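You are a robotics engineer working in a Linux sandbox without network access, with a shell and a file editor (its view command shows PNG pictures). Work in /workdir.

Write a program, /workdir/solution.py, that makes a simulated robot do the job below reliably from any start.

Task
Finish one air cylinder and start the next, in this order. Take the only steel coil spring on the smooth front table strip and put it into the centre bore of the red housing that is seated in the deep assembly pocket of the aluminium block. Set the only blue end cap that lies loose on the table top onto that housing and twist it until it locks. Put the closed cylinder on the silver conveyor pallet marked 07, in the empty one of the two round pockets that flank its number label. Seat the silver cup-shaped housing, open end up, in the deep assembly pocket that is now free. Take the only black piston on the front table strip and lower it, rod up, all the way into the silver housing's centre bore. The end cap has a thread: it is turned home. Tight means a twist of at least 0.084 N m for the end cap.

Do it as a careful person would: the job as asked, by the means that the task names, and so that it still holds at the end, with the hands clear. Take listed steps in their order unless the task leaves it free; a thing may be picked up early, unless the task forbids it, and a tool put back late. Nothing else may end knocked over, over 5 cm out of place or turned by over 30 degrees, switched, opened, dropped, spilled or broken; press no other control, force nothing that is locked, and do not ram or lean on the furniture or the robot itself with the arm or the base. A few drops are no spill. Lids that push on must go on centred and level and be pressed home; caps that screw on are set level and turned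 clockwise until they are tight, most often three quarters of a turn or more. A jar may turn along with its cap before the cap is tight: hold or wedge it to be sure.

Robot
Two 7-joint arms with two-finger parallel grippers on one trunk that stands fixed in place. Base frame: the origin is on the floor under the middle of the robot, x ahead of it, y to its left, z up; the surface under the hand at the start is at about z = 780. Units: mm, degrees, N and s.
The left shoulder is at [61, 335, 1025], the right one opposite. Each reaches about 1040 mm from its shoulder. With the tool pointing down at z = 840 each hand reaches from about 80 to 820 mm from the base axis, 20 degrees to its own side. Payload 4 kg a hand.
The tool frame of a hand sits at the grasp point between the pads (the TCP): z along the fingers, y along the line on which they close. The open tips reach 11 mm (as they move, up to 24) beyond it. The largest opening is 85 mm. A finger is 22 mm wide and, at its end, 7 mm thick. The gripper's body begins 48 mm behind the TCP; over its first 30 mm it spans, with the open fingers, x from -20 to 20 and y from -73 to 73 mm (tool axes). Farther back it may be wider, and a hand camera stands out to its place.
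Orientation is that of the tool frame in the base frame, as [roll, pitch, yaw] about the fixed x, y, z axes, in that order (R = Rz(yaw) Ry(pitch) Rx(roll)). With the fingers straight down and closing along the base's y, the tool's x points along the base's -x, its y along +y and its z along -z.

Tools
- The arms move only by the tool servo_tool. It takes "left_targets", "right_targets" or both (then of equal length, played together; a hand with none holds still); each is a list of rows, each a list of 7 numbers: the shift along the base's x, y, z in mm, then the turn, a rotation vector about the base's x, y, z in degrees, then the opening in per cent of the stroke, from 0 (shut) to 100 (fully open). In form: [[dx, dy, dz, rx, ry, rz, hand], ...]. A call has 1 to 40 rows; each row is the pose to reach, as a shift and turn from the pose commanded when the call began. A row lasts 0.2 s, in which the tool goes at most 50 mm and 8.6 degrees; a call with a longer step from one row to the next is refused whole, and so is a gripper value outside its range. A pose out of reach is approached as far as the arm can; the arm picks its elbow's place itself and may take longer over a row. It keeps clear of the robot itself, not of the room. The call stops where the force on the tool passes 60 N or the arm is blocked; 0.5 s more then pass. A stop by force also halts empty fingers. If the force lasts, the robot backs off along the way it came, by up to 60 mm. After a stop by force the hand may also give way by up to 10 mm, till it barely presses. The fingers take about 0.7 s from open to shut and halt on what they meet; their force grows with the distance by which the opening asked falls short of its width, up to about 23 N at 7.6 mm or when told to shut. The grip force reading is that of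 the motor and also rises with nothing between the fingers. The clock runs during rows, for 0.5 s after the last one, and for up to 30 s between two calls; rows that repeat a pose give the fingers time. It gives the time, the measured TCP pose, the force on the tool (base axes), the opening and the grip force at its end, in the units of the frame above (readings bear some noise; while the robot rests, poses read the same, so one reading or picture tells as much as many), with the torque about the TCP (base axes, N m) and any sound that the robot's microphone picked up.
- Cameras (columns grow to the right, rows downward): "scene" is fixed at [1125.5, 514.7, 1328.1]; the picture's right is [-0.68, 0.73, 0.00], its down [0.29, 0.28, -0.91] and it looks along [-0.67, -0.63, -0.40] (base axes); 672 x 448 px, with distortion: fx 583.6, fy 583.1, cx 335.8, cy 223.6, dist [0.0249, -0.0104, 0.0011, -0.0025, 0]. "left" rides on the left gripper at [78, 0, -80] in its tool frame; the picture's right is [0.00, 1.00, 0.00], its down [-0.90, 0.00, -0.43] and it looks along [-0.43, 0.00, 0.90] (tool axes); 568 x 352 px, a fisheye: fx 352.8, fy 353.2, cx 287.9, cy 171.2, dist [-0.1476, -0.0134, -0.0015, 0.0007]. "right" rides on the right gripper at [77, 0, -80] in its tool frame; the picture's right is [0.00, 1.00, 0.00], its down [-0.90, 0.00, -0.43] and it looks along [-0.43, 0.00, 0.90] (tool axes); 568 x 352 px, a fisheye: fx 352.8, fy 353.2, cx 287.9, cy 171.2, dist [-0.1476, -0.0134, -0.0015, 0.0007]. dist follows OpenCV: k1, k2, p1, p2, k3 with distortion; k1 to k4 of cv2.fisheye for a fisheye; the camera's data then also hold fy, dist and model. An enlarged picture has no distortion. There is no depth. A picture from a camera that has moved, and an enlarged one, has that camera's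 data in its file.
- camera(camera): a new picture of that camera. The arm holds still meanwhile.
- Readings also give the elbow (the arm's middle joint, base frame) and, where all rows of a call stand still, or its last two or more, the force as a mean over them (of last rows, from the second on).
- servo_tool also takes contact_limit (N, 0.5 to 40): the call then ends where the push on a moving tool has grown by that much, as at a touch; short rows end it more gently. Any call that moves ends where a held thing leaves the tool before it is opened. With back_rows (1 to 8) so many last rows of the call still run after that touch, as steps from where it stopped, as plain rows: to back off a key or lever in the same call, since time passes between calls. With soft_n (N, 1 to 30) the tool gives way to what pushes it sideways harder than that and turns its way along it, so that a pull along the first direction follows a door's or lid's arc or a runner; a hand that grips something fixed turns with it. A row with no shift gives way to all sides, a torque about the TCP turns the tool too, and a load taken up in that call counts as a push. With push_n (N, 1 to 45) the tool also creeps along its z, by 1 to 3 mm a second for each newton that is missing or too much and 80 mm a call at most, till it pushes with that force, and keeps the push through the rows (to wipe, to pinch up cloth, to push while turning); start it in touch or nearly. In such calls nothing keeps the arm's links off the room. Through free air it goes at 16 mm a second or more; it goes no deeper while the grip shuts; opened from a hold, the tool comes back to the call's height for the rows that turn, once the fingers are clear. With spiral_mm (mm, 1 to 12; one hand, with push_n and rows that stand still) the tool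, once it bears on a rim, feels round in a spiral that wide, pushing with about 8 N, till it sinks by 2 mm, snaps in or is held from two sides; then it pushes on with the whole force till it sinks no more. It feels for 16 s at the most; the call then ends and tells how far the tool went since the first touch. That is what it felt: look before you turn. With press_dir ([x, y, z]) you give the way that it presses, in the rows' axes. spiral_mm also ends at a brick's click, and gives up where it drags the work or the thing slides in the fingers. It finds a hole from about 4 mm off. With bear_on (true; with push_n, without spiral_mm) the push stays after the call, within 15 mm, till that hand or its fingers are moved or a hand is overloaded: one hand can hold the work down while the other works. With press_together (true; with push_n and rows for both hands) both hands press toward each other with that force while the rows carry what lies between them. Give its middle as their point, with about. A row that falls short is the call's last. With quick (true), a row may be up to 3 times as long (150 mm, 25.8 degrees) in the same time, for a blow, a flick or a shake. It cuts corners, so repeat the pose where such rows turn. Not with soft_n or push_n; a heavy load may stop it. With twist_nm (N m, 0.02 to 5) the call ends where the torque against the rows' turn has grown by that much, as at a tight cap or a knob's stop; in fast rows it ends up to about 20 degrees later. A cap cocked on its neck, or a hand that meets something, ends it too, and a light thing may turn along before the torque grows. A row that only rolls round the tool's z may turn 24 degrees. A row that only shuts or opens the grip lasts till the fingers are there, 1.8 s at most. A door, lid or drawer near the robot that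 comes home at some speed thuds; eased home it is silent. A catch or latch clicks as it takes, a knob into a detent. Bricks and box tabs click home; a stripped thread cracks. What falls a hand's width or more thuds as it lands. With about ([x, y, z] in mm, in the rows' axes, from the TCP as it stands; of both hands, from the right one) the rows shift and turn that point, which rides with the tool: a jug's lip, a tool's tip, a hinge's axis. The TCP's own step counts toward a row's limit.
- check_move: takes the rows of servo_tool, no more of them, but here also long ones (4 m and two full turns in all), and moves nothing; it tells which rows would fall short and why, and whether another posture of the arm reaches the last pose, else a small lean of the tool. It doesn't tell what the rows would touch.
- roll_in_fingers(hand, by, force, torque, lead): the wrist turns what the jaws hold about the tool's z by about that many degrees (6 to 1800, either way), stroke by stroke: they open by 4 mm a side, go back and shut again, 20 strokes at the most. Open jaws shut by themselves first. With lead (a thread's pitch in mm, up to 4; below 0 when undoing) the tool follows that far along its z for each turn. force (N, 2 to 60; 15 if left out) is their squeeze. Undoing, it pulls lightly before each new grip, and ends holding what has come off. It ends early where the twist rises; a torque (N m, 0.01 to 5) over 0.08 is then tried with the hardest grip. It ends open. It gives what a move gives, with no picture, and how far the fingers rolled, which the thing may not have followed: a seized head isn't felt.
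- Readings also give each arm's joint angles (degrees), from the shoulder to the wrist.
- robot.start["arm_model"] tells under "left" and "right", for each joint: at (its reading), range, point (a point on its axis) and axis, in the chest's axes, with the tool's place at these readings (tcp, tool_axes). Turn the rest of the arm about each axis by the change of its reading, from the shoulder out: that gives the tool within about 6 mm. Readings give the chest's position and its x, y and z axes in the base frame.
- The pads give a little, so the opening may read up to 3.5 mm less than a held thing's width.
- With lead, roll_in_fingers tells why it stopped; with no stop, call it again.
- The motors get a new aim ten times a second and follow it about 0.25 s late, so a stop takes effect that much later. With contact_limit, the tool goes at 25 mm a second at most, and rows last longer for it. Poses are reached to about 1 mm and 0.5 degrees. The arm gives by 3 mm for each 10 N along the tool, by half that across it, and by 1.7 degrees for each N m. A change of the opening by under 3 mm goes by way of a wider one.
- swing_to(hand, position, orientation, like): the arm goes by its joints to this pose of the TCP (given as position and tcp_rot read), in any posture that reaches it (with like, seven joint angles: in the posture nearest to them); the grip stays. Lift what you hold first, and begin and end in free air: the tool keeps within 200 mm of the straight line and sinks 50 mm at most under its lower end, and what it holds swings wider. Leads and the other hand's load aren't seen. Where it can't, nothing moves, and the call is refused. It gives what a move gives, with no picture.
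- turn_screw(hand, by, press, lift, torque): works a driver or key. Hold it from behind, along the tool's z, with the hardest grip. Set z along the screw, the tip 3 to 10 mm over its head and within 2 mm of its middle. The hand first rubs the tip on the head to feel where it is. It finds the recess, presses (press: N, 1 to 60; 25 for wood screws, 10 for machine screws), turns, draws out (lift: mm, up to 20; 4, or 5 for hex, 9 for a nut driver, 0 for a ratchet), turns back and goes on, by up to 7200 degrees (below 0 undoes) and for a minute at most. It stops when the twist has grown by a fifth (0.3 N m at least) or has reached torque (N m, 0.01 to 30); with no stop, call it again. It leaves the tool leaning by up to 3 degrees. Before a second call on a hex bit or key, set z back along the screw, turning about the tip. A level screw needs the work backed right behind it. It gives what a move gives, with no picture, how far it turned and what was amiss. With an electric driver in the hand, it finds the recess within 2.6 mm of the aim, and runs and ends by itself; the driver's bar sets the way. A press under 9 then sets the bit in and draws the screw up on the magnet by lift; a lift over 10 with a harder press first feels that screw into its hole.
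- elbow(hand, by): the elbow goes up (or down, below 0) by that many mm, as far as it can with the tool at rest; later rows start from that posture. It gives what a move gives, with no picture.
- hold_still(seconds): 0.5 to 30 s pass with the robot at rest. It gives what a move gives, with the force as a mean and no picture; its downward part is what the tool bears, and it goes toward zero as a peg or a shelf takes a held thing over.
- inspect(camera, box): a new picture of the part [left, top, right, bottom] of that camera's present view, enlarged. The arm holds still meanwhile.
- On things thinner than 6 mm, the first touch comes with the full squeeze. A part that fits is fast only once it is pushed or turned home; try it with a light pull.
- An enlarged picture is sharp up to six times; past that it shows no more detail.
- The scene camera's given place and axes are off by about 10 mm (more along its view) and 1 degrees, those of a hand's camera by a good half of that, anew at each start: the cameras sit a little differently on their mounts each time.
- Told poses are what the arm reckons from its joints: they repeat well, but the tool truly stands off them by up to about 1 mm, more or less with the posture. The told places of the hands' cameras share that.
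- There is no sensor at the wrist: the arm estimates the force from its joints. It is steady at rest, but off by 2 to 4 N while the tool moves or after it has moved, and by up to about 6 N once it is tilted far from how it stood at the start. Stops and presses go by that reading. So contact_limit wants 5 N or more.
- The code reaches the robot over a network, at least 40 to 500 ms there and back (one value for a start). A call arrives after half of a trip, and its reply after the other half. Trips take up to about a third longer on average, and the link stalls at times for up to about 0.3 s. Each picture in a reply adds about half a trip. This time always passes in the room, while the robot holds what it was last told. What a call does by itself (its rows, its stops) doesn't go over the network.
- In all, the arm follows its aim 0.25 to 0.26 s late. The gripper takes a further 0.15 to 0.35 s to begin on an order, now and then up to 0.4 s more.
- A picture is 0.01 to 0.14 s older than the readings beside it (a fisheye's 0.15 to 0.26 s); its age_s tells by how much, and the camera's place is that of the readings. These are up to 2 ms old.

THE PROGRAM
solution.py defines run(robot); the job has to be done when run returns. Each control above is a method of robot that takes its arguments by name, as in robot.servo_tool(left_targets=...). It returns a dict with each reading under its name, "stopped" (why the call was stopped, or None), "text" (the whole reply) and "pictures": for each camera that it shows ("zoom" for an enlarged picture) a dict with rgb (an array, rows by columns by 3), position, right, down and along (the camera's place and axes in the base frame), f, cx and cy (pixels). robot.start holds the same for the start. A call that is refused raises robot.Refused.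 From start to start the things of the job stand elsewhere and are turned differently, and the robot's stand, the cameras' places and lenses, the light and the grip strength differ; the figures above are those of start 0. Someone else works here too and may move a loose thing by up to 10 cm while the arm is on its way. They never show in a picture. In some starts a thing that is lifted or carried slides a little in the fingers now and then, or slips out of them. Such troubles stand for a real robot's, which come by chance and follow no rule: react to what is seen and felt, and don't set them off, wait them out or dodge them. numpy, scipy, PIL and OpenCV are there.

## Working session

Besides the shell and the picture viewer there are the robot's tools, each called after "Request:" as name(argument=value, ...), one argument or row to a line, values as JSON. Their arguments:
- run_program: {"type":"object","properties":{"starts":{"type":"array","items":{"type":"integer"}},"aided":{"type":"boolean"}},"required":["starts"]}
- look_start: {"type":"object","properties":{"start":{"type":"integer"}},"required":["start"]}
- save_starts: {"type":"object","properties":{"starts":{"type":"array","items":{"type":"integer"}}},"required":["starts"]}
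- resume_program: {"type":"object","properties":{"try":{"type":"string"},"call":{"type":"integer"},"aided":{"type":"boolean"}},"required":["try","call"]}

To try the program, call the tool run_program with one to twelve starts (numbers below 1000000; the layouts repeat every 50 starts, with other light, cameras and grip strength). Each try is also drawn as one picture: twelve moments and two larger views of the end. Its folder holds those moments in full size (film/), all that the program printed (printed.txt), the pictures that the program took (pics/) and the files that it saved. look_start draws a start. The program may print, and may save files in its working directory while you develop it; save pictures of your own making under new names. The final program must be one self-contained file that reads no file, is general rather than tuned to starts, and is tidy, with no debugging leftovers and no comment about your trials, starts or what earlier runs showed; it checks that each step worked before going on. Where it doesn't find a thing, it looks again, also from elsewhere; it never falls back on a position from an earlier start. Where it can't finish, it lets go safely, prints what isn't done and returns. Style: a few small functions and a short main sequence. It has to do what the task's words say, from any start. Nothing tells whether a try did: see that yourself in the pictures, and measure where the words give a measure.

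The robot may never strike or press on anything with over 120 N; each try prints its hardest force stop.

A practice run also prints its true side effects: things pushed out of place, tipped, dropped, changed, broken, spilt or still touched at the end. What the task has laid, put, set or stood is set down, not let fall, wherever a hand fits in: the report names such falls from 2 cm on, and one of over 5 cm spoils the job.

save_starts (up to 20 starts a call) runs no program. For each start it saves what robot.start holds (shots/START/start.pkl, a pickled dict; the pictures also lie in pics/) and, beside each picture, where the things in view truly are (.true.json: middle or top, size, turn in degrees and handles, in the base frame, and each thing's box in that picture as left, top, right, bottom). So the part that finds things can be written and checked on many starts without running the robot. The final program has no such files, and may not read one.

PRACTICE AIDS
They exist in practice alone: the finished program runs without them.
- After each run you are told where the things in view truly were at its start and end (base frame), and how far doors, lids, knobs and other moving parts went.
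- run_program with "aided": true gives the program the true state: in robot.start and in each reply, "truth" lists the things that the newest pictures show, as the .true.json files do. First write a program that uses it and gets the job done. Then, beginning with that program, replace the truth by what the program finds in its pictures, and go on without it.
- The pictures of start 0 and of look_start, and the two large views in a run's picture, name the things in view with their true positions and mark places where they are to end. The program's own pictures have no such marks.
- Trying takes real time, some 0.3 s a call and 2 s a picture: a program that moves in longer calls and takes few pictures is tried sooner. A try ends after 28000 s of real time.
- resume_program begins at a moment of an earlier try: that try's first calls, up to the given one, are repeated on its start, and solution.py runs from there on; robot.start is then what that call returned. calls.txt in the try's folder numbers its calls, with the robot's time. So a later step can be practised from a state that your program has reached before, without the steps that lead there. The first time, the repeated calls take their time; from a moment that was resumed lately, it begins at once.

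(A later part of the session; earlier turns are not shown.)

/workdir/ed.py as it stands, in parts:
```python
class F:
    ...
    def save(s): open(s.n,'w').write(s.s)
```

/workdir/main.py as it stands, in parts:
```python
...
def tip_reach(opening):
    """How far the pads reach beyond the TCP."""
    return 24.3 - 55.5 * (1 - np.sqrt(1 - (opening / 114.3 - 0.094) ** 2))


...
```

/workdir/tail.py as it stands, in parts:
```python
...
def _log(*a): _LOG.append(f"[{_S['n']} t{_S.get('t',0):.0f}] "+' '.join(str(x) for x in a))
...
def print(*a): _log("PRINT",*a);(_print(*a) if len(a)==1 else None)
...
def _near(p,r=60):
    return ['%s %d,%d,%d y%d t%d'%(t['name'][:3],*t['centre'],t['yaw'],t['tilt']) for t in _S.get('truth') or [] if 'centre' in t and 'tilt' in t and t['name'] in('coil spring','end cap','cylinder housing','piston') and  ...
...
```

Request:
run_program(
  starts=[20,21,22,23,24,25,26,27,28,29],
  aided=false,
)

```text
start 20: the program ran to its end; ended at 819 s after 505 calls; force stops 0; side effects: none; picture: runs/049_start20/film.png
truly, at the start (base frame, mm): coil spring middle [412.0, -63.0, 788.0], turned 149.0 degrees; housing in block top [794.0, -152.0, 810.0], turned -90.0 degrees; cylinder housing middle [794.0, -152.0, 819.0], turned -40.0 degrees; rear right pocket of pallet seven top [782.0, 213.0, 936.0], turned -90.0 degrees; cylinder housing middle [405.0, -163.0, 792.0], turned -71.0 degrees; deep assembly pocket top [794.0, -152.0, 807.0], turned -90.0 degrees; piston middle [420.0, -250.0, 790.0], turned -90.0 degrees; housing silver top [405.0, -163.0, 783.0], turned 178.0 degrees; cylinder housing middle [663.0, 213.0, 948.0], turned -35.0 degrees; conveyor pallet middle [715.0, 246.0, 922.0], turned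 -90.0 degrees
truly, at the end (base frame, mm): housing in block top [782.0, 213.0, 939.0], turned 91.0 degrees; cylinder housing middle [782.0, 213.0, 948.0], turned 141.0 degrees; rear right pocket of pallet seven top [782.0, 213.0, 936.0], turned -90.0 degrees; cylinder housing middle [795.0, -153.0, 819.0], turned -34.0 degrees; deep assembly pocket top [794.0, -152.0, 807.0], turned -90.0 degrees; piston middle [796.0, -153.0, 820.0], turned -45.0 degrees; housing silver top [795.0, -153.0, 810.0], turned -145.0 degrees; relay middle [542.0, -473.0, 791.0], turned -87.0 degrees; cylinder housing middle [663.0, 213.0, 948.0], turned -35.0 degrees; three-pole terminal block middle [574.0, -512.0, 791.0], turned -87.0 degrees; capacitor middle [542.0, -548.0, 796.0], turned -87.0 degrees; circuit board middle [555.0, -510.0, 783.0], turned -87.0 degrees; conveyor pallet middle [715.0, 246.0, 922.0], turned -90.0 degrees; two-pole terminal block middle [580.0, -603.0, 787.0], turned -65.0 degrees; duct cover middle [747.0, -425.0, 809.0], turned -90.0 degrees; end cap middle [782.0, 213.0, 961.0], turned 54.0 degrees
truly, parts that move: conveyor clamp knob turns from 0 (shut) to 360 (open) degrees: 0 at the start, 0 to 0 on the way, 0 at the end; plate clamp knob turns from 0 (shut) to 360 (open) degrees: 0 at the start, 0 to 0 on the way, 0 at the end; spring slide slides from 0 (shut) to 80 (open) mm: 0 at the start, 0 to 0 on the way, 0 at the end; outer left cupboard door turns from 0 (shut) to 100 (open) degrees: 0 at the start, 0 to 0 on the way, 0 at the end

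start 21: the program ran to its end; ended at 1039 s after 639 calls; force stops 0; side effects: none; picture: runs/049_start21/film.png
truly, at the start (base frame, mm): coil spring middle [415.0, -96.0, 788.0], turned -69.0 degrees; housing in block top [794.0, -202.0, 810.0], turned -90.0 degrees; cylinder housing middle [794.0, -202.0, 819.0], turned -40.0 degrees; rear right pocket of pallet seven top [782.0, 163.0, 936.0], turned -90.0 degrees; cylinder housing middle [433.0, -200.0, 792.0], turned -51.0 degrees; deep assembly pocket top [794.0, -202.0, 807.0], turned -90.0 degrees; piston middle [433.0, -317.0, 790.0], turned -142.0 degrees; housing silver top [433.0, -200.0, 783.0], turned -162.0 degrees; cylinder housing middle [663.0, 163.0, 948.0], turned -35.0 degrees; conveyor pallet middle [715.0, 196.0, 922.0], turned -90.0 degrees
truly, at the end (base frame, mm): housing in block top [781.0, 162.0, 939.0], turned 58.0 degrees; cylinder housing middle [781.0, 162.0, 948.0], turned 108.0 degrees; rear right pocket of pallet seven top [781.0, 162.0, 936.0], turned -90.0 degrees; cylinder housing middle [795.0, -202.0, 819.0], turned -38.0 degrees; deep assembly pocket top [794.0, -202.0, 807.0], turned -90.0 degrees; piston middle [795.0, -202.0, 820.0], turned -92.0 degrees; housing silver top [795.0, -202.0, 810.0], turned -149.0 degrees; relay middle [542.0, -523.0, 791.0], turned -87.0 degrees; three-pole terminal block middle [574.0, -562.0, 791.0], turned -87.0 degrees; circuit board middle [555.0, -560.0, 783.0], turned -87.0 degrees; cylinder housing middle [662.0, 163.0, 948.0], turned -36.0 degrees; capacitor middle [542.0, -598.0, 796.0], turned -87.0 degrees; conveyor pallet middle [715.0, 196.0, 922.0], turned -90.0 degrees; duct cover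 middle [747.0, -474.0, 809.0], turned -90.0 degrees; two-pole terminal block middle [580.0, -653.0, 787.0], turned -65.0 degrees; end cap middle [781.0, 162.0, 961.0], turned 21.0 degrees
truly, parts that move: conveyor clamp knob turns from 0 (shut) to 360 (open) degrees: 0 at the start, 0 to 0 on the way, 0 at the end; plate clamp knob turns from 0 (shut) to 360 (open) degrees: 0 at the start, 0 to 0 on the way, 0 at the end; spring slide slides from 0 (shut) to 80 (open) mm: 0 at the start, 0 to 0 on the way, 0 at the end

start 22: the program ran to its end; ended at 422 s after 254 calls; force stops 0; side effects: none; picture: runs/049_start22/film.png
truly, at the start (base frame, mm): coil spring middle [420.0, -30.0, 788.0], turned -90.0 degrees; housing in block top [794.0, -152.0, 810.0], turned -90.0 degrees; cylinder housing middle [794.0, -152.0, 819.0], turned -40.0 degrees; rear right pocket of pallet seven top [782.0, 213.0, 936.0], turned -90.0 degrees; cylinder housing middle [404.0, -143.0, 792.0], turned -132.0 degrees; deep assembly pocket top [794.0, -152.0, 807.0], turned -90.0 degrees; piston middle [401.0, -199.0, 790.0], turned -98.0 degrees; housing silver top [404.0, -143.0, 783.0], turned 117.0 degrees; cylinder housing middle [663.0, 213.0, 948.0], turned -35.0 degrees; conveyor pallet middle [715.0, 246.0, 922.0], turned -90.0 degrees
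truly, at the end (base frame, mm): coil spring middle [796.0, -158.0, 829.0], turned -103.0 degrees; housing in block top [794.0, -150.0, 818.0], turned -114.0 degrees; cylinder housing middle [796.0, -154.0, 827.0], turned -61.0 degrees; rear right pocket of pallet seven top [782.0, 213.0, 936.0], turned -90.0 degrees; cylinder housing middle [404.0, -143.0, 792.0], turned -132.0 degrees; deep assembly pocket top [794.0, -152.0, 807.0], turned -90.0 degrees; piston middle [401.0, -199.0, 790.0], turned -98.0 degrees; housing silver top [404.0, -143.0, 783.0], turned 117.0 degrees; relay middle [542.0, -473.0, 791.0], turned -87.0 degrees; cylinder housing middle [663.0, 213.0, 948.0], turned -35.0 degrees; three-pole terminal block middle [574.0, -512.0, 791.0], turned -87.0 degrees; capacitor middle [542.0, -548.0, 796.0], turned -87.0 degrees; circuit board middle [555.0, -510.0, 783.0], turned -87.0 degrees; conveyor pallet middle [715.0, 246.0, 922.0], turned -90.0 degrees; two-pole terminal block middle [580.0, -603.0, 787.0], turned -65.0 degrees; duct cover middle [747.0, -425.0, 809.0], turned -90.0 degrees
truly, parts that move: conveyor clamp knob turns from 0 (shut) to 360 (open) degrees: 0 at the start, 0 to 0 on the way, 0 at the end; spring slide slides from 0 (shut) to 80 (open) mm: 0 at the start, 0 to 0 on the way, 0 at the end; plate clamp knob turns from 0 (shut) to 360 (open) degrees: 0 at the start, 0 to 0 on the way, 0 at the end; outer left cupboard door turns from 0 (shut) to 100 (open) degrees: 0 at the start, 0 to 0 on the way, 0 at the end
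Stopped: stopped in row 8 (right hand): the arm was blocked (hand on something outside). Not done: end cap on and tight; cylinder onto pallet 07; silver housing into the block; piston into the silver housing.

start 23: the program ran to its end; ended at 795 s after 513 calls; force stops 0; side effects: none; picture: runs/049_start23/film.png
truly, at the start (base frame, mm): coil spring middle [430.0, -68.0, 788.0], turned 163.0 degrees; housing in block top [794.0, -152.0, 810.0], turned -90.0 degrees; cylinder housing middle [794.0, -152.0, 819.0], turned -40.0 degrees; rear right pocket of pallet seven top [782.0, 213.0, 936.0], turned -90.0 degrees; cylinder housing middle [415.0, -146.0, 792.0], turned 66.0 degrees; deep assembly pocket top [794.0, -152.0, 807.0], turned -90.0 degrees; piston middle [404.0, -213.0, 790.0], turned -168.0 degrees; housing silver top [415.0, -146.0, 783.0], turned -45.0 degrees; cylinder housing middle [663.0, 213.0, 948.0], turned -35.0 degrees; conveyor pallet middle [715.0, 246.0, 922.0], turned -90.0 degrees
truly, at the end (base frame, mm): housing in block top [782.0, 214.0, 939.0], turned 61.0 degrees; cylinder housing middle [782.0, 214.0, 948.0], turned 111.0 degrees; rear right pocket of pallet seven top [782.0, 213.0, 936.0], turned -90.0 degrees; cylinder housing middle [794.0, -152.0, 819.0], turned 91.0 degrees; deep assembly pocket top [794.0, -152.0, 807.0], turned -90.0 degrees; piston middle [794.0, -153.0, 820.0], turned -130.0 degrees; housing silver top [794.0, -152.0, 810.0], turned -20.0 degrees; relay middle [542.0, -473.0, 791.0], turned -87.0 degrees; cylinder housing middle [663.0, 213.0, 948.0], turned -35.0 degrees; three-pole terminal block middle [574.0, -512.0, 791.0], turned -87.0 degrees; capacitor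 middle [542.0, -548.0, 796.0], turned -87.0 degrees; circuit board middle [555.0, -510.0, 783.0], turned -87.0 degrees; conveyor pallet middle [715.0, 246.0, 922.0], turned -90.0 degrees; two-pole terminal block middle [580.0, -603.0, 787.0], turned -65.0 degrees; duct cover middle [747.0, -424.0, 809.0], turned -90.0 degrees; end cap middle [782.0, 214.0, 961.0], turned 24.0 degrees
truly, parts that move: conveyor clamp knob turns from 0 (shut) to 360 (open) degrees: 0 at the start, 0 to 0 on the way, 0 at the end; spring slide slides from 0 (shut) to 80 (open) mm: 0 at the start, 0 to 0 on the way, 0 at the end; plate clamp knob turns from 0 (shut) to 360 (open) degrees: 0 at the start, 0 to 0 on the way, 0 at the end; outer left cupboard door turns from 0 (shut) to 100 (open) degrees: 0 at the start, 0 to 0 on the way, 0 at the end

start 24: the program ran to its end; ended at 1345 s after 800 calls; force stops 0; side effects: none; picture: runs/049_start24/film.png
truly, at the start (base frame, mm): coil spring middle [440.0, -99.0, 788.0], turned 175.0 degrees; housing in block top [794.0, -202.0, 810.0], turned -90.0 degrees; cylinder housing middle [794.0, -202.0, 819.0], turned -40.0 degrees; rear right pocket of pallet seven top [782.0, 163.0, 936.0], turned -90.0 degrees; cylinder housing middle [424.0, -218.0, 792.0], turned 17.0 degrees; deep assembly pocket top [794.0, -202.0, 807.0], turned -90.0 degrees; piston middle [428.0, -268.0, 790.0], turned -162.0 degrees; housing silver top [424.0, -218.0, 783.0], turned -94.0 degrees; cylinder housing middle [663.0, 163.0, 948.0], turned -35.0 degrees
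truly, at the end (base frame, mm): housing in block top [782.0, 165.0, 939.0], turned 54.0 degrees; cylinder housing middle [782.0, 165.0, 948.0], turned 104.0 degrees; rear right pocket of pallet seven top [782.0, 165.0, 936.0], turned -89.0 degrees; cylinder housing middle [794.0, -202.0, 819.0], turned 152.0 degrees; deep assembly pocket top [794.0, -202.0, 807.0], turned -90.0 degrees; piston middle [794.0, -203.0, 820.0], turned -109.0 degrees; housing silver top [794.0, -202.0, 810.0], turned 41.0 degrees; relay middle [542.0, -523.0, 791.0], turned -87.0 degrees; three-pole terminal block middle [574.0, -562.0, 791.0], turned -87.0 degrees; cylinder housing middle [663.0, 165.0, 948.0], turned -35.0 degrees; circuit board middle [555.0, -560.0, 783.0], turned -87.0 degrees; capacitor middle [542.0, -598.0, 796.0], turned -87.0 degrees; conveyor pallet middle [715.0, 198.0, 922.0], turned -89.0 degrees; duct cover middle [747.0, -474.0, 809.0], turned -90.0 degrees; two-pole terminal block middle [580.0, -653.0, 787.0], turned -65.0 degrees; end cap middle [782.0, 165.0, 961.0], turned 17.0 degrees
truly, parts that move: conveyor clamp knob turns from 0 (shut) to 360 (open) degrees: 0 at the start, 0 to 0 on the way, 0 at the end; plate clamp knob turns from 0 (shut) to 360 (open) degrees: 0 at the start, 0 to 0 on the way, 0 at the end; spring slide slides from 0 (shut) to 80 (open) mm: 0 at the start, 0 to 0 on the way, 0 at the end; outer left cupboard door turns from 0 (shut) to 100 (open) degrees: 0 at the start, 0 to 0 on the way, 0 at the end
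Trying again: stopped in row 10 (right hand): the held thing left the tool.
Trying again: stopped in row 5 (right hand): the held thing left the tool.
Trying again: stopped in row 4 (right hand): the held thing left the tool.
Trying again: stopped in row 5 (right hand): the held thing left the tool.
Trying again: stopped in row 12 (right hand): the held thing left the tool.

start 25: the program ran to its end; ended at 807 s after 499 calls; force stops 0; side effects: none; picture: runs/049_start25/film.png
truly, at the start (base frame, mm): coil spring middle [485.0, -50.0, 788.0], turned -90.0 degrees; housing in block top [844.0, -152.0, 810.0], turned -90.0 degrees; cylinder housing middle [844.0, -152.0, 819.0], turned -40.0 degrees; rear right pocket of pallet seven top [832.0, 213.0, 936.0], turned -90.0 degrees; cylinder housing middle [485.0, -150.0, 792.0], turned -90.0 degrees; deep assembly pocket top [844.0, -152.0, 807.0], turned -90.0 degrees; piston middle [477.0, -227.0, 790.0], turned 75.0 degrees; housing silver top [485.0, -150.0, 783.0], turned 159.0 degrees; cylinder housing middle [713.0, 213.0, 948.0], turned -35.0 degrees
truly, at the end (base frame, mm): housing in block top [832.0, 214.0, 939.0], turned 48.0 degrees; cylinder housing middle [832.0, 214.0, 948.0], turned 98.0 degrees; rear right pocket of pallet seven top [831.0, 213.0, 936.0], turned -90.0 degrees; cylinder housing middle [844.0, -153.0, 819.0], turned -60.0 degrees; deep assembly pocket top [844.0, -152.0, 807.0], turned -90.0 degrees; piston middle [844.0, -153.0, 820.0], turned 124.0 degrees; housing silver top [844.0, -153.0, 810.0], turned -171.0 degrees; relay middle [592.0, -473.0, 791.0], turned -87.0 degrees; capacitor middle [592.0, -548.0, 796.0], turned -87.0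 degrees; cylinder housing middle [712.0, 213.0, 948.0], turned -35.0 degrees; circuit board middle [605.0, -510.0, 783.0], turned -87.0 degrees; three-pole terminal block middle [624.0, -512.0, 791.0], turned -87.0 degrees; conveyor pallet middle [765.0, 246.0, 922.0], turned -90.0 degrees; two-pole terminal block middle [630.0, -603.0, 787.0], turned -65.0 degrees; duct cover middle [797.0, -424.0, 809.0], turned -90.0 degrees; end cap middle [832.0, 214.0, 961.0], turned -9.0 degrees
truly, parts that move: conveyor clamp knob turns from 0 (shut) to 360 (open) degrees: 0 at the start, 0 to 0 on the way, 0 at the end; plate clamp knob turns from 0 (shut) to 360 (open) degrees: 0 at the start, 0 to 0 on the way, 0 at the end; spring slide slides from 0 (shut) to 80 (open) mm: 0 at the start, 0 to 0 on the way, 0 at the end; outer left cupboard door turns from 0 (shut) to 100 (open) degrees: 0 at the start, 0 to 0 on the way, 0 at the end

start 26: the program ran to its end; ended at 794 s after 511 calls; force stops 0; side effects: none; picture: runs/049_start26/film.png
truly, at the start (base frame, mm): coil spring middle [414.0, -60.0, 788.0], turned 12.0 degrees; housing in block top [794.0, -152.0, 810.0], turned -90.0 degrees; cylinder housing middle [794.0, -152.0, 819.0], turned -40.0 degrees; rear right pocket of pallet seven top [782.0, 213.0, 936.0], turned -90.0 degrees; cylinder housing middle [415.0, -159.0, 792.0], turned -144.0 degrees; deep assembly pocket top [794.0, -152.0, 807.0], turned -90.0 degrees; piston middle [413.0, -266.0, 790.0], turned -50.0 degrees; housing silver top [415.0, -159.0, 783.0], turned 105.0 degrees; cylinder housing middle [663.0, 213.0, 948.0], turned -35.0 degrees
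truly, at the end (base frame, mm): housing in block top [781.0, 212.0, 939.0], turned 61.0 degrees; cylinder housing middle [781.0, 212.0, 948.0], turned 111.0 degrees; rear right pocket of pallet seven top [782.0, 212.0, 936.0], turned -90.0 degrees; cylinder housing middle [794.0, -151.0, 819.0], turned -116.0 degrees; deep assembly pocket top [794.0, -152.0, 807.0], turned -90.0 degrees; piston middle [794.0, -152.0, 820.0], turned 16.0 degrees; housing silver top [794.0, -151.0, 810.0], turned 133.0 degrees; relay middle [542.0, -473.0, 791.0], turned -87.0 degrees; cylinder housing middle [663.0, 213.0, 948.0], turned -35.0 degrees; three-pole terminal block middle [574.0, -512.0, 791.0], turned -87.0 degrees; capacitor middle [542.0, -548.0, 796.0], turned -87.0 degrees; circuit board middle [555.0, -510.0, 783.0], turned -87.0 degrees; conveyor pallet middle [715.0, 245.0, 922.0], turned -90.0 degrees; two-pole terminal block middle [580.0, -603.0, 787.0], turned -65.0 degrees; duct cover middle [747.0, -425.0, 809.0], turned -90.0 degrees; end cap middle [781.0, 212.0, 961.0], turned 23.0 degrees
truly, parts that move: conveyor clamp knob turns from 0 (shut) to 360 (open) degrees: 0 at the start, 0 to 0 on the way, 0 at the end; spring slide slides from 0 (shut) to 80 (open) mm: 0 at the start, 0 to 0 on the way, 0 at the end; plate clamp knob turns from 0 (shut) to 360 (open) degrees: 0 at the start, 0 to 0 on the way, 0 at the end; outer left cupboard door turns from 0 (shut) to 100 (open) degrees: 0 at the start, 0 to 0 on the way, 0 at the end

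start 27: the program ran to its end; ended at 915 s after 562 calls; force stops 0; side effects: none; picture: runs/049_start27/film.png
truly, at the start (base frame, mm): coil spring middle [420.0, -68.0, 788.0], turned -90.0 degrees; housing in block top [794.0, -152.0, 810.0], turned -90.0 degrees; cylinder housing middle [794.0, -152.0, 819.0], turned -40.0 degrees; rear right pocket of pallet seven top [782.0, 213.0, 936.0], turned -90.0 degrees; cylinder housing middle [420.0, -168.0, 792.0], turned -90.0 degrees; deep assembly pocket top [794.0, -152.0, 807.0], turned -90.0 degrees; piston middle [437.0, -242.0, 790.0], turned -83.0 degrees; housing silver top [420.0, -168.0, 783.0], turned 159.0 degrees; cylinder housing middle [663.0, 213.0, 948.0], turned -35.0 degrees; conveyor pallet middle [715.0, 246.0, 922.0], turned -90.0 degrees
truly, at the end (base frame, mm): housing in block top [784.0, 215.0, 939.0], turned 63.0 degrees; cylinder housing middle [784.0, 215.0, 948.0], turned 113.0 degrees; rear right pocket of pallet seven top [784.0, 214.0, 936.0], turned -89.0 degrees; cylinder housing middle [795.0, -151.0, 819.0], turned -61.0 degrees; deep assembly pocket top [794.0, -152.0, 807.0], turned -90.0 degrees; piston middle [795.0, -151.0, 820.0], turned -20.0 degrees; housing silver top [795.0, -151.0, 810.0], turned -172.0 degrees; relay middle [542.0, -473.0, 791.0], turned -87.0 degrees; cylinder housing middle [664.0, 214.0, 948.0], turned -35.0 degrees; three-pole terminal block middle [574.0, -512.0, 791.0], turned -87.0 degrees; capacitor middle [542.0, -548.0, 796.0], turned -87.0 degrees; circuit board middle [555.0, -510.0, 783.0], turned -87.0 degrees; conveyor pallet middle [716.0, 247.0, 922.0], turned -89.0 degrees; two-pole terminal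 block middle [580.0, -603.0, 787.0], turned -65.0 degrees; duct cover middle [747.0, -425.0, 809.0], turned -90.0 degrees; end cap middle [784.0, 215.0, 961.0], turned 20.0 degrees
truly, parts that move: conveyor clamp knob turns from 0 (shut) to 360 (open) degrees: 0 at the start, 0 to 0 on the way, 0 at the end; spring slide slides from 0 (shut) to 80 (open) mm: 0 at the start, 0 to 0 on the way, 0 at the end; plate clamp knob turns from 0 (shut) to 360 (open) degrees: 0 at the start, 0 to 0 on the way, 0 at the end; outer left cupboard door turns from 0 (shut) to 100 (open) degrees: 0 at the start, 0 to 0 on the way, 0 at the end
Trying again: the fingers missed the spring.

start 28: the program ran to its end; ended at 764 s after 507 calls; force stops 0; side effects: none; picture: runs/049_start28/film.png
truly, at the start (base frame, mm): coil spring middle [416.0, -91.0, 788.0], turned 96.0 degrees; housing in block top [794.0, -202.0, 810.0], turned -90.0 degrees; cylinder housing middle [794.0, -202.0, 819.0], turned -40.0 degrees; rear right pocket of pallet seven top [782.0, 163.0, 936.0], turned -90.0 degrees; cylinder housing middle [426.0, -195.0, 792.0], turned 83.0 degrees; deep assembly pocket top [794.0, -202.0, 807.0], turned -90.0 degrees; piston middle [407.0, -278.0, 790.0], turned -59.0 degrees; housing silver top [426.0, -195.0, 783.0], turned -28.0 degrees; cylinder housing middle [663.0, 163.0, 948.0], turned -35.0 degrees
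truly, at the end (base frame, mm): housing in block top [781.0, 163.0, 939.0], turned 52.0 degrees; cylinder housing middle [781.0, 163.0, 948.0], turned 102.0 degrees; rear right pocket of pallet seven top [782.0, 163.0, 936.0], turned -90.0 degrees; cylinder housing middle [794.0, -202.0, 819.0], turned 113.0 degrees; deep assembly pocket top [794.0, -202.0, 807.0], turned -90.0 degrees; piston middle [794.0, -202.0, 820.0], turned 15.0 degrees; housing silver top [794.0, -202.0, 810.0], turned 2.0 degrees; relay middle [542.0, -523.0, 791.0], turned -87.0 degrees; three-pole terminal block middle [574.0, -562.0, 791.0], turned -87.0 degrees; circuit board middle [555.0, -560.0, 783.0], turned -87.0 degrees; cylinder housing middle [663.0, 163.0, 948.0], turned -35.0 degrees; capacitor middle [542.0, -598.0, 796.0], turned -87.0 degrees; conveyor pallet middle [715.0, 196.0, 922.0], turned -90.0 degrees; duct cover middle [747.0, -475.0, 809.0], turned -90.0 degrees; two-pole terminal block middle [580.0, -653.0, 787.0], turned -65.0 degrees; end cap middle [781.0, 163.0, 961.0], turned 15.0 degrees
truly, parts that move: conveyor clamp knob turns from 0 (shut) to 360 (open) degrees: 0 at the start, 0 to 0 on the way, 0 at the end; plate clamp knob turns from 0 (shut) to 360 (open) degrees: 0 at the start, 0 to 0 on the way, 0 at the end; spring slide slides from 0 (shut) to 80 (open) mm: 0 at the start, 0 to 0 on the way, 0 at the end

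start 29: the program ran to its end; ended at 722 s after 498 calls; force stops 0; side effects: none; picture: runs/049_start29/film.png
truly, at the start (base frame, mm): coil spring middle [420.0, -23.0, 788.0], turned -1.0 degrees; housing in block top [794.0, -102.0, 810.0], turned -90.0 degrees; cylinder housing middle [794.0, -102.0, 819.0], turned -40.0 degrees; rear right pocket of pallet seven top [782.0, 263.0, 936.0], turned -90.0 degrees; cylinder housing middle [439.0, -100.0, 792.0], turned -90.0 degrees; deep assembly pocket top [794.0, -102.0, 807.0], turned -90.0 degrees; piston middle [439.0, -200.0, 790.0], turned -90.0 degrees; housing silver top [439.0, -100.0, 783.0], turned 159.0 degrees; cylinder housing middle [663.0, 263.0, 948.0], turned -35.0 degrees; conveyor pallet middle [715.0, 296.0, 922.0], turned -90.0 degrees; relay middle [542.0, -423.0, 791.0], turned -87.0 degrees; circuit board middle [555.0, -460.0, 783.0], turned -87.0 degrees; three-pole terminal block middle [574.0, -462.0, 791.0], turned -87.0 degrees; capacitor middle [542.0, -498.0, 796.0], turned -87.0 degrees
truly, at the end (base frame, mm): housing in block top [781.0, 263.0, 939.0], turned 62.0 degrees; cylinder housing middle [781.0, 263.0, 948.0], turned 112.0 degrees; rear right pocket of pallet seven top [782.0, 263.0, 936.0], turned -90.0 degrees; cylinder housing middle [795.0, -102.0, 819.0], turned -65.0 degrees; deep assembly pocket top [794.0, -102.0, 807.0], turned -90.0 degrees; piston middle [796.0, -102.0, 820.0], turned -57.0 degrees; housing silver top [795.0, -102.0, 810.0], turned -176.0 degrees; cylinder housing middle [663.0, 263.0, 948.0], turned -35.0 degrees; relay middle [542.0, -423.0, 791.0], turned -87.0 degrees; conveyor pallet middle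 [715.0, 296.0, 922.0], turned -90.0 degrees; capacitor middle [542.0, -498.0, 796.0], turned -87.0 degrees; three-pole terminal block middle [574.0, -462.0, 791.0], turned -87.0 degrees; circuit board middle [555.0, -460.0, 783.0], turned -87.0 degrees; two-pole terminal block middle [580.0, -553.0, 787.0], turned -65.0 degrees; end cap middle [781.0, 263.0, 961.0], turned 16.0 degrees; duct cover middle [747.0, -375.0, 809.0], turned -90.0 degrees
truly, parts that move: conveyor clamp knob turns from 0 (shut) to 360 (open) degrees: 0 at the start, 0 to 0 on the way, 0 at the end; spring slide slides from 0 (shut) to 80 (open) mm: 0 at the start, 0 to 0 on the way, 0 at the end; plate clamp knob turns from 0 (shut) to 360 (open) degrees: 0 at the start, 0 to 0 on the way, 0 at the end; outer left cupboard door turns from 0 (shut) to 100 (open) degrees: 0 at the start, 0 to 0 on the way, 0 at the end
```

View /workdir/runs/049_start22/film.png

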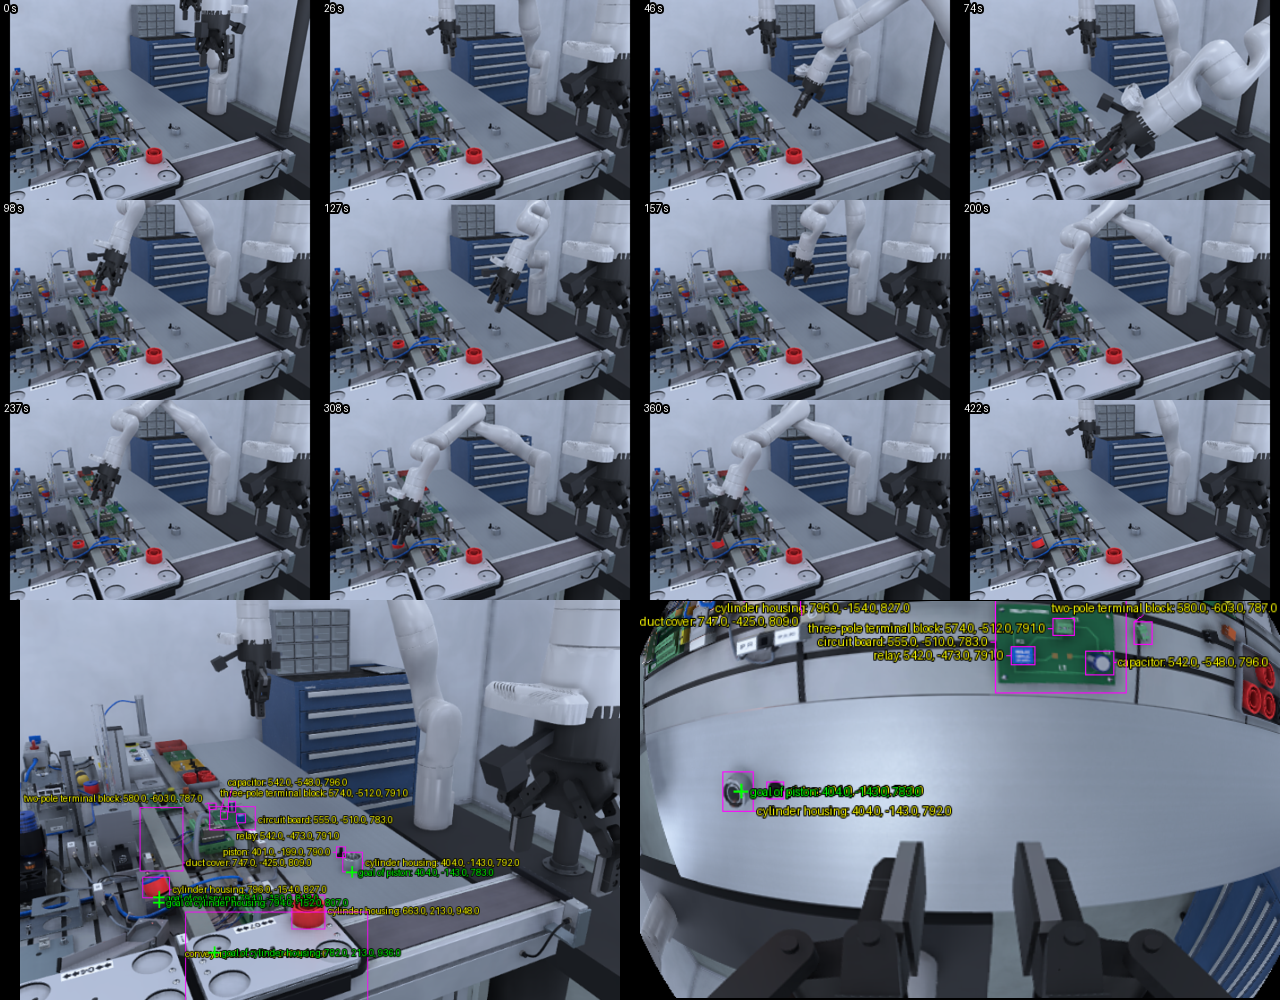

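```bash
cd /workdir; ls runs/049_start22 runs/049_start22/pics | head -150 | tr '\n' ' '; tail -130 runs/049_start22/calls.txt | cut -c1-150 | awk 'NR<=130' | cut -c1-110
```

```text
runs/049_start22: calls.txt film film.png pics printed.txt solution.py  runs/049_start22/pics: 000_left.json 000_left.png 000_right.json 000_right.png 000_scene.json 000_scene.png 019_zoom.json 019_zoom.png 020_zoom.json 020_zoom.png 022_zoom.json 022_zoom.png 023_zoom.json 023_zoom.png 026_zoom.json 026_zoom.png 027_zoom.json 027_zoom.png 036_left.json 036_left.png 037_zoom.json 037_zoom.png 038_zoom.json 038_zoom.png 041_zoom.json 041_zoom.png 043_zoom.json 043_zoom.png 045_zoom.json 045_zoom.png 048_zoom.json 048_zoom.png 050_zoom.json 050_zoom.png 059_zoom.json 059_zoom.png 060_zoom.json 060_zoom.png 062_zoom.json 062_zoom.png 063_zoom.json 063_zoom.png 067_right.json 067_right.png 068_zoom.json 068_zoom.png 070_zoom.json 070_zoom.png 073_zoom.json 073_zoom.png 075_zoom.json 075_zoom.png 077_zoom.json 077_zoom.png 080_zoom.json 080_zoom.png 082_zoom.json 082_zoom.png 087_right.json 087_right.png 089_right.json 089_right.png 093_right.json 093_right.png 096_right.json 096_right.png 100_right.json 100_right.png 103_right.json 103_right.png 107_right.json 107_right.png 110_right.json 110_right.png 115_right.json 115_right.png 120_right.json 120_right.png 125_right.json 125_right.png 126_zoom.json 126_zoom.png 128_zoom.json 128_zoom.png 138_zoom.json 138_zoom.png 147_zoom.json 147_zoom.png 151_right.json 151_right.png 154_right.json 154_right.png 157_right.json 157_right.png 160_right.json 160_right.png 163_right.json 163_right.png 167_right.json 167_right.png 170_right.json 170_right.png 173_right.json 173_right.png 178_right.json 178_right.png 183_right.json 183_right.png 186_right.json 186_right.png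 187_zoom.json 187_zoom.png 189_zoom.json 189_zoom.png 197_zoom.json 197_zoom.png 207_zoom.json 207_zoom.png 125 221.4 s camera
126 223.5 s servo_tool
127 223.7 s camera
128 225.7 s servo_tool
129 227.1 s servo_tool
130 227.3 s camera
131 229.6 s servo_tool
132 230.9 s servo_tool
133 231.1 s camera
134 233.6 s servo_tool
135 234.9 s servo_tool
136 235.1 s camera
137 237.4 s servo_tool
138 238.7 s servo_tool
139 239.0 s camera
140 241.8 s servo_tool
141 243.1 s servo_tool
142 243.5 s camera
143 245.5 s servo_tool
144 246.9 s servo_tool
145 247.1 s camera
146 250.6 s servo_tool
147 257.1 s servo_tool
148 258.4 s servo_tool
149 258.7 s camera
150 263.4 s servo_tool
151 268.0 s servo_tool
152 269.3 s servo_tool
153 269.6 s camera
154 275.0 s servo_tool
155 276.4 s servo_tool
156 276.6 s camera
157 277.0 s inspect
158 279.9 s servo_tool
159 280.1 s inspect
160 282.0 s servo_tool
161 284.1 s servo_tool
162 286.1 s servo_tool
163 288.4 s servo_tool
164 291.7 s servo_tool
165 293.1 s servo_tool
166 293.3 s inspect
167 295.2 s servo_tool
168 297.2 s servo_tool
169 298.5 s servo_tool
170 307.6 s servo_tool
171 309.5 s servo_tool
172 311.0 s servo_tool
173 312.1 s swing_to
174 313.6 s servo_tool
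175 313.8 s inspect
176 315.9 s servo_tool
177 318.4 s servo_tool
178 319.3 s servo_tool
179 320.4 s servo_tool
180 321.4 s servo_tool
181 322.3 s servo_tool
182 323.4 s servo_tool
183 324.5 s servo_tool
184 325.6 s servo_tool
185 326.8 s servo_tool
186 327.8 s servo_tool
187 328.7 s servo_tool
188 329.6 s servo_tool
189 330.5 s servo_tool
190 333.8 s servo_tool
191 335.6 s servo_tool
192 337.4 s servo_tool
193 338.3 s servo_tool
194 339.5 s servo_tool
195 340.4 s servo_tool
196 341.4 s servo_tool
197 342.3 s servo_tool
198 344.3 s servo_tool
199 345.3 s servo_tool
200 346.2 s servo_tool
201 347.3 s servo_tool
202 348.2 s servo_tool
203 349.1 s servo_tool
204 350.5 s servo_tool
205 353.8 s servo_tool
206 354.7 s servo_tool
207 355.6 s servo_tool
208 356.6 s servo_tool
209 357.5 s servo_tool
210 358.5 s servo_tool
211 359.5 s servo_tool
212 360.4 s servo_tool
213 361.4 s servo_tool
214 362.3 s servo_tool
215 363.2 s servo_tool
216 364.2 s servo_tool
217 365.1 s servo_tool
218 368.5 s servo_tool
219 370.9 s servo_tool
220 371.8 s servo_tool
221 372.7 s servo_tool
222 373.6 s servo_tool
223 374.5 s servo_tool
224 375.9 s servo_tool
225 376.9 s servo_tool
226 377.8 s servo_tool
227 378.7 s servo_tool
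228 379.6 s servo_tool
229 380.6 s servo_tool
230 381.5 s servo_tool
231 382.4 s servo_tool
232 384.4 s servo_tool
233 387.7 s servo_tool
234 388.6 s servo_tool
235 389.6 s servo_tool
236 390.5 s servo_tool
237 391.4 s servo_tool
238 392.4 s servo_tool
239 393.4 s servo_tool
240 394.4 s servo_tool
241 395.3 s servo_tool
242 396.4 s servo_tool
243 398.1 s servo_tool
244 399.8 s servo_tool
245 400.7 s servo_tool
246 404.0 s servo_tool
247 407.4 s servo_tool
248 408.9 s servo_tool
249 410.2 s servo_tool
250 411.1 s servo_tool
251 413.8 s servo_tool
252 418.0 s servo_tool
253 419.3 s servo_tool
254 422.3 s swing_to
```

```bash
cd /workdir && ls runs/049_start22/film; python - <<'E'
from PIL import Image
import glob
d='runs/049_start22/'
ims=[Image.open(d+f'pics/{n}_zoom.png').resize((400,400)) for n in ('147','189','197','207')]
fs=sorted(glob.glob(d+'film/*'))
print([Image.open(f).size for f in fs])
W=Image.new('RGB',(1600,800))
for i,m in enumerate(ims): W.paste(m,(400*i,0))
for i,f in enumerate(fs[8:12]):
    m=Image.open(f);w,h=m.size
    W.paste(m.crop((int(w*0.13),int(h*0.57),int(w*0.33),int(h*0.87))).resize((400,400),Image.LANCZOS),(400*i,400))
W.save('pics/m049a.png')
E
```

```text
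00_0s.png
01_26s.png
02_46s.png
03_74s.png
04_98s.png
05_127s.png
06_157s.png
07_200s.png
08_237s.png
09_308s.png
10_360s.png
11_422s.png
[(640, 400), (640, 400), (640, 400), (640, 400), (640, 400), (640, 400), (640, 400), (640, 400), (640, 400), (640, 400), (640, 400), (640, 400)]
```

View /workdir/pics/m049a.png

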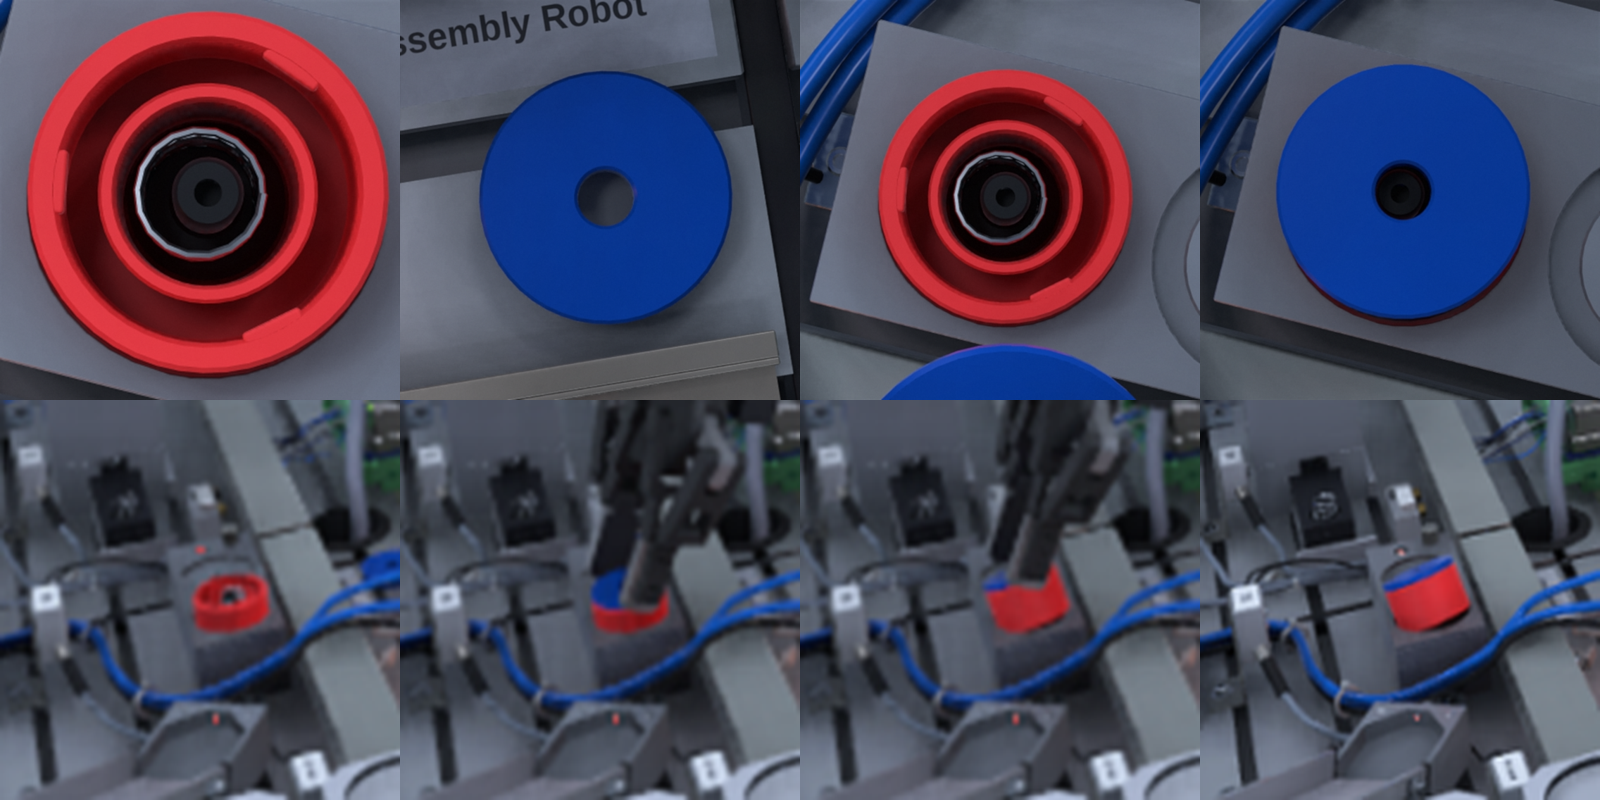

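```bash
cd /workdir && cp main.py main_v6.py && cat >> tail.py <<'E'

_stroke=stroke
def stroke(arm,centre):
    p0=arm.pos.copy();F0=arm.force.copy();a0=arm.aim.copy()
    r=_stroke(arm,centre)
    tip=lambda p,rot:p+rot.apply([-11.0,0,tip_reach(28.0)])
    _log('  stroke %.2f'%r,'start err',(p0-a0).round(1),'F',F0,'end tip',tip(arm.pos,arm.rot).round(1),'F',arm.force,'M',arm.moment,'w',arm.width,_near(arm.pos,40))
    return r
E
cat main.py tail.py > solution.py
```

```text
(no output)
```

Request:
run_program(
  starts=[22],
  aided=true,
)

```text
start 22: the program ran to its end; ended at 960 s after 568 calls; force stops 0; side effects: none; picture: runs/050_start22/film.png
truly, at the start (base frame, mm): coil spring middle [420.0, -30.0, 788.0], turned -90.0 degrees; housing in block top [794.0, -152.0, 810.0], turned -90.0 degrees; cylinder housing middle [794.0, -152.0, 819.0], turned -40.0 degrees; rear right pocket of pallet seven top [782.0, 213.0, 936.0], turned -90.0 degrees; cylinder housing middle [404.0, -143.0, 792.0], turned -132.0 degrees; deep assembly pocket top [794.0, -152.0, 807.0], turned -90.0 degrees; piston middle [401.0, -199.0, 790.0], turned -98.0 degrees; housing silver top [404.0, -143.0, 783.0], turned 117.0 degrees; cylinder housing middle [663.0, 213.0, 948.0], turned -35.0 degrees; conveyor pallet middle [715.0, 246.0, 922.0], turned -90.0 degrees
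truly, at the end (base frame, mm): housing in block top [781.0, 213.0, 939.0], turned 60.0 degrees; cylinder housing middle [781.0, 213.0, 948.0], turned 110.0 degrees; rear right pocket of pallet seven top [782.0, 213.0, 936.0], turned -90.0 degrees; cylinder housing middle [794.0, -152.0, 819.0], turned -93.0 degrees; deep assembly pocket top [794.0, -152.0, 807.0], turned -90.0 degrees; piston middle [794.0, -152.0, 820.0], turned -58.0 degrees; housing silver top [794.0, -152.0, 810.0], turned 156.0 degrees; cylinder housing middle [663.0, 214.0, 948.0], turned -35.0 degrees; relay middle [542.0, -473.0, 791.0], turned -87.0 degrees; three-pole terminal block middle [574.0, -512.0, 791.0], turned -87.0 degrees; capacitor middle [542.0, -548.0, 796.0], turned -87.0 degrees; circuit board middle [555.0, -510.0, 783.0], turned -87.0 degrees; conveyor pallet middle [715.0, 246.0, 922.0], turned -90.0 degrees; two-pole terminal block middle [580.0, -603.0, 787.0], turned -65.0 degrees; duct cover middle [747.0, -425.0, 809.0], turned -90.0 degrees; end cap middle [781.0, 213.0, 961.0], turned 24.0 degrees
truly, parts that move: conveyor clamp knob turns from 0 (shut) to 360 (open) degrees: 0 at the start, 0 to 0 on the way, 0 at the end; spring slide slides from 0 (shut) to 80 (open) mm: 0 at the start, 0 to 0 on the way, 0 at the end; plate clamp knob turns from 0 (shut) to 360 (open) degrees: 0 at the start, 0 to 0 on the way, 0 at the end; outer left cupboard door turns from 0 (shut) to 100 (open) degrees: 0 at the start, 0 to 0 on the way, 0 at the end
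Trying again: stopped in row 14 (right hand): the held thing left the tool.
```

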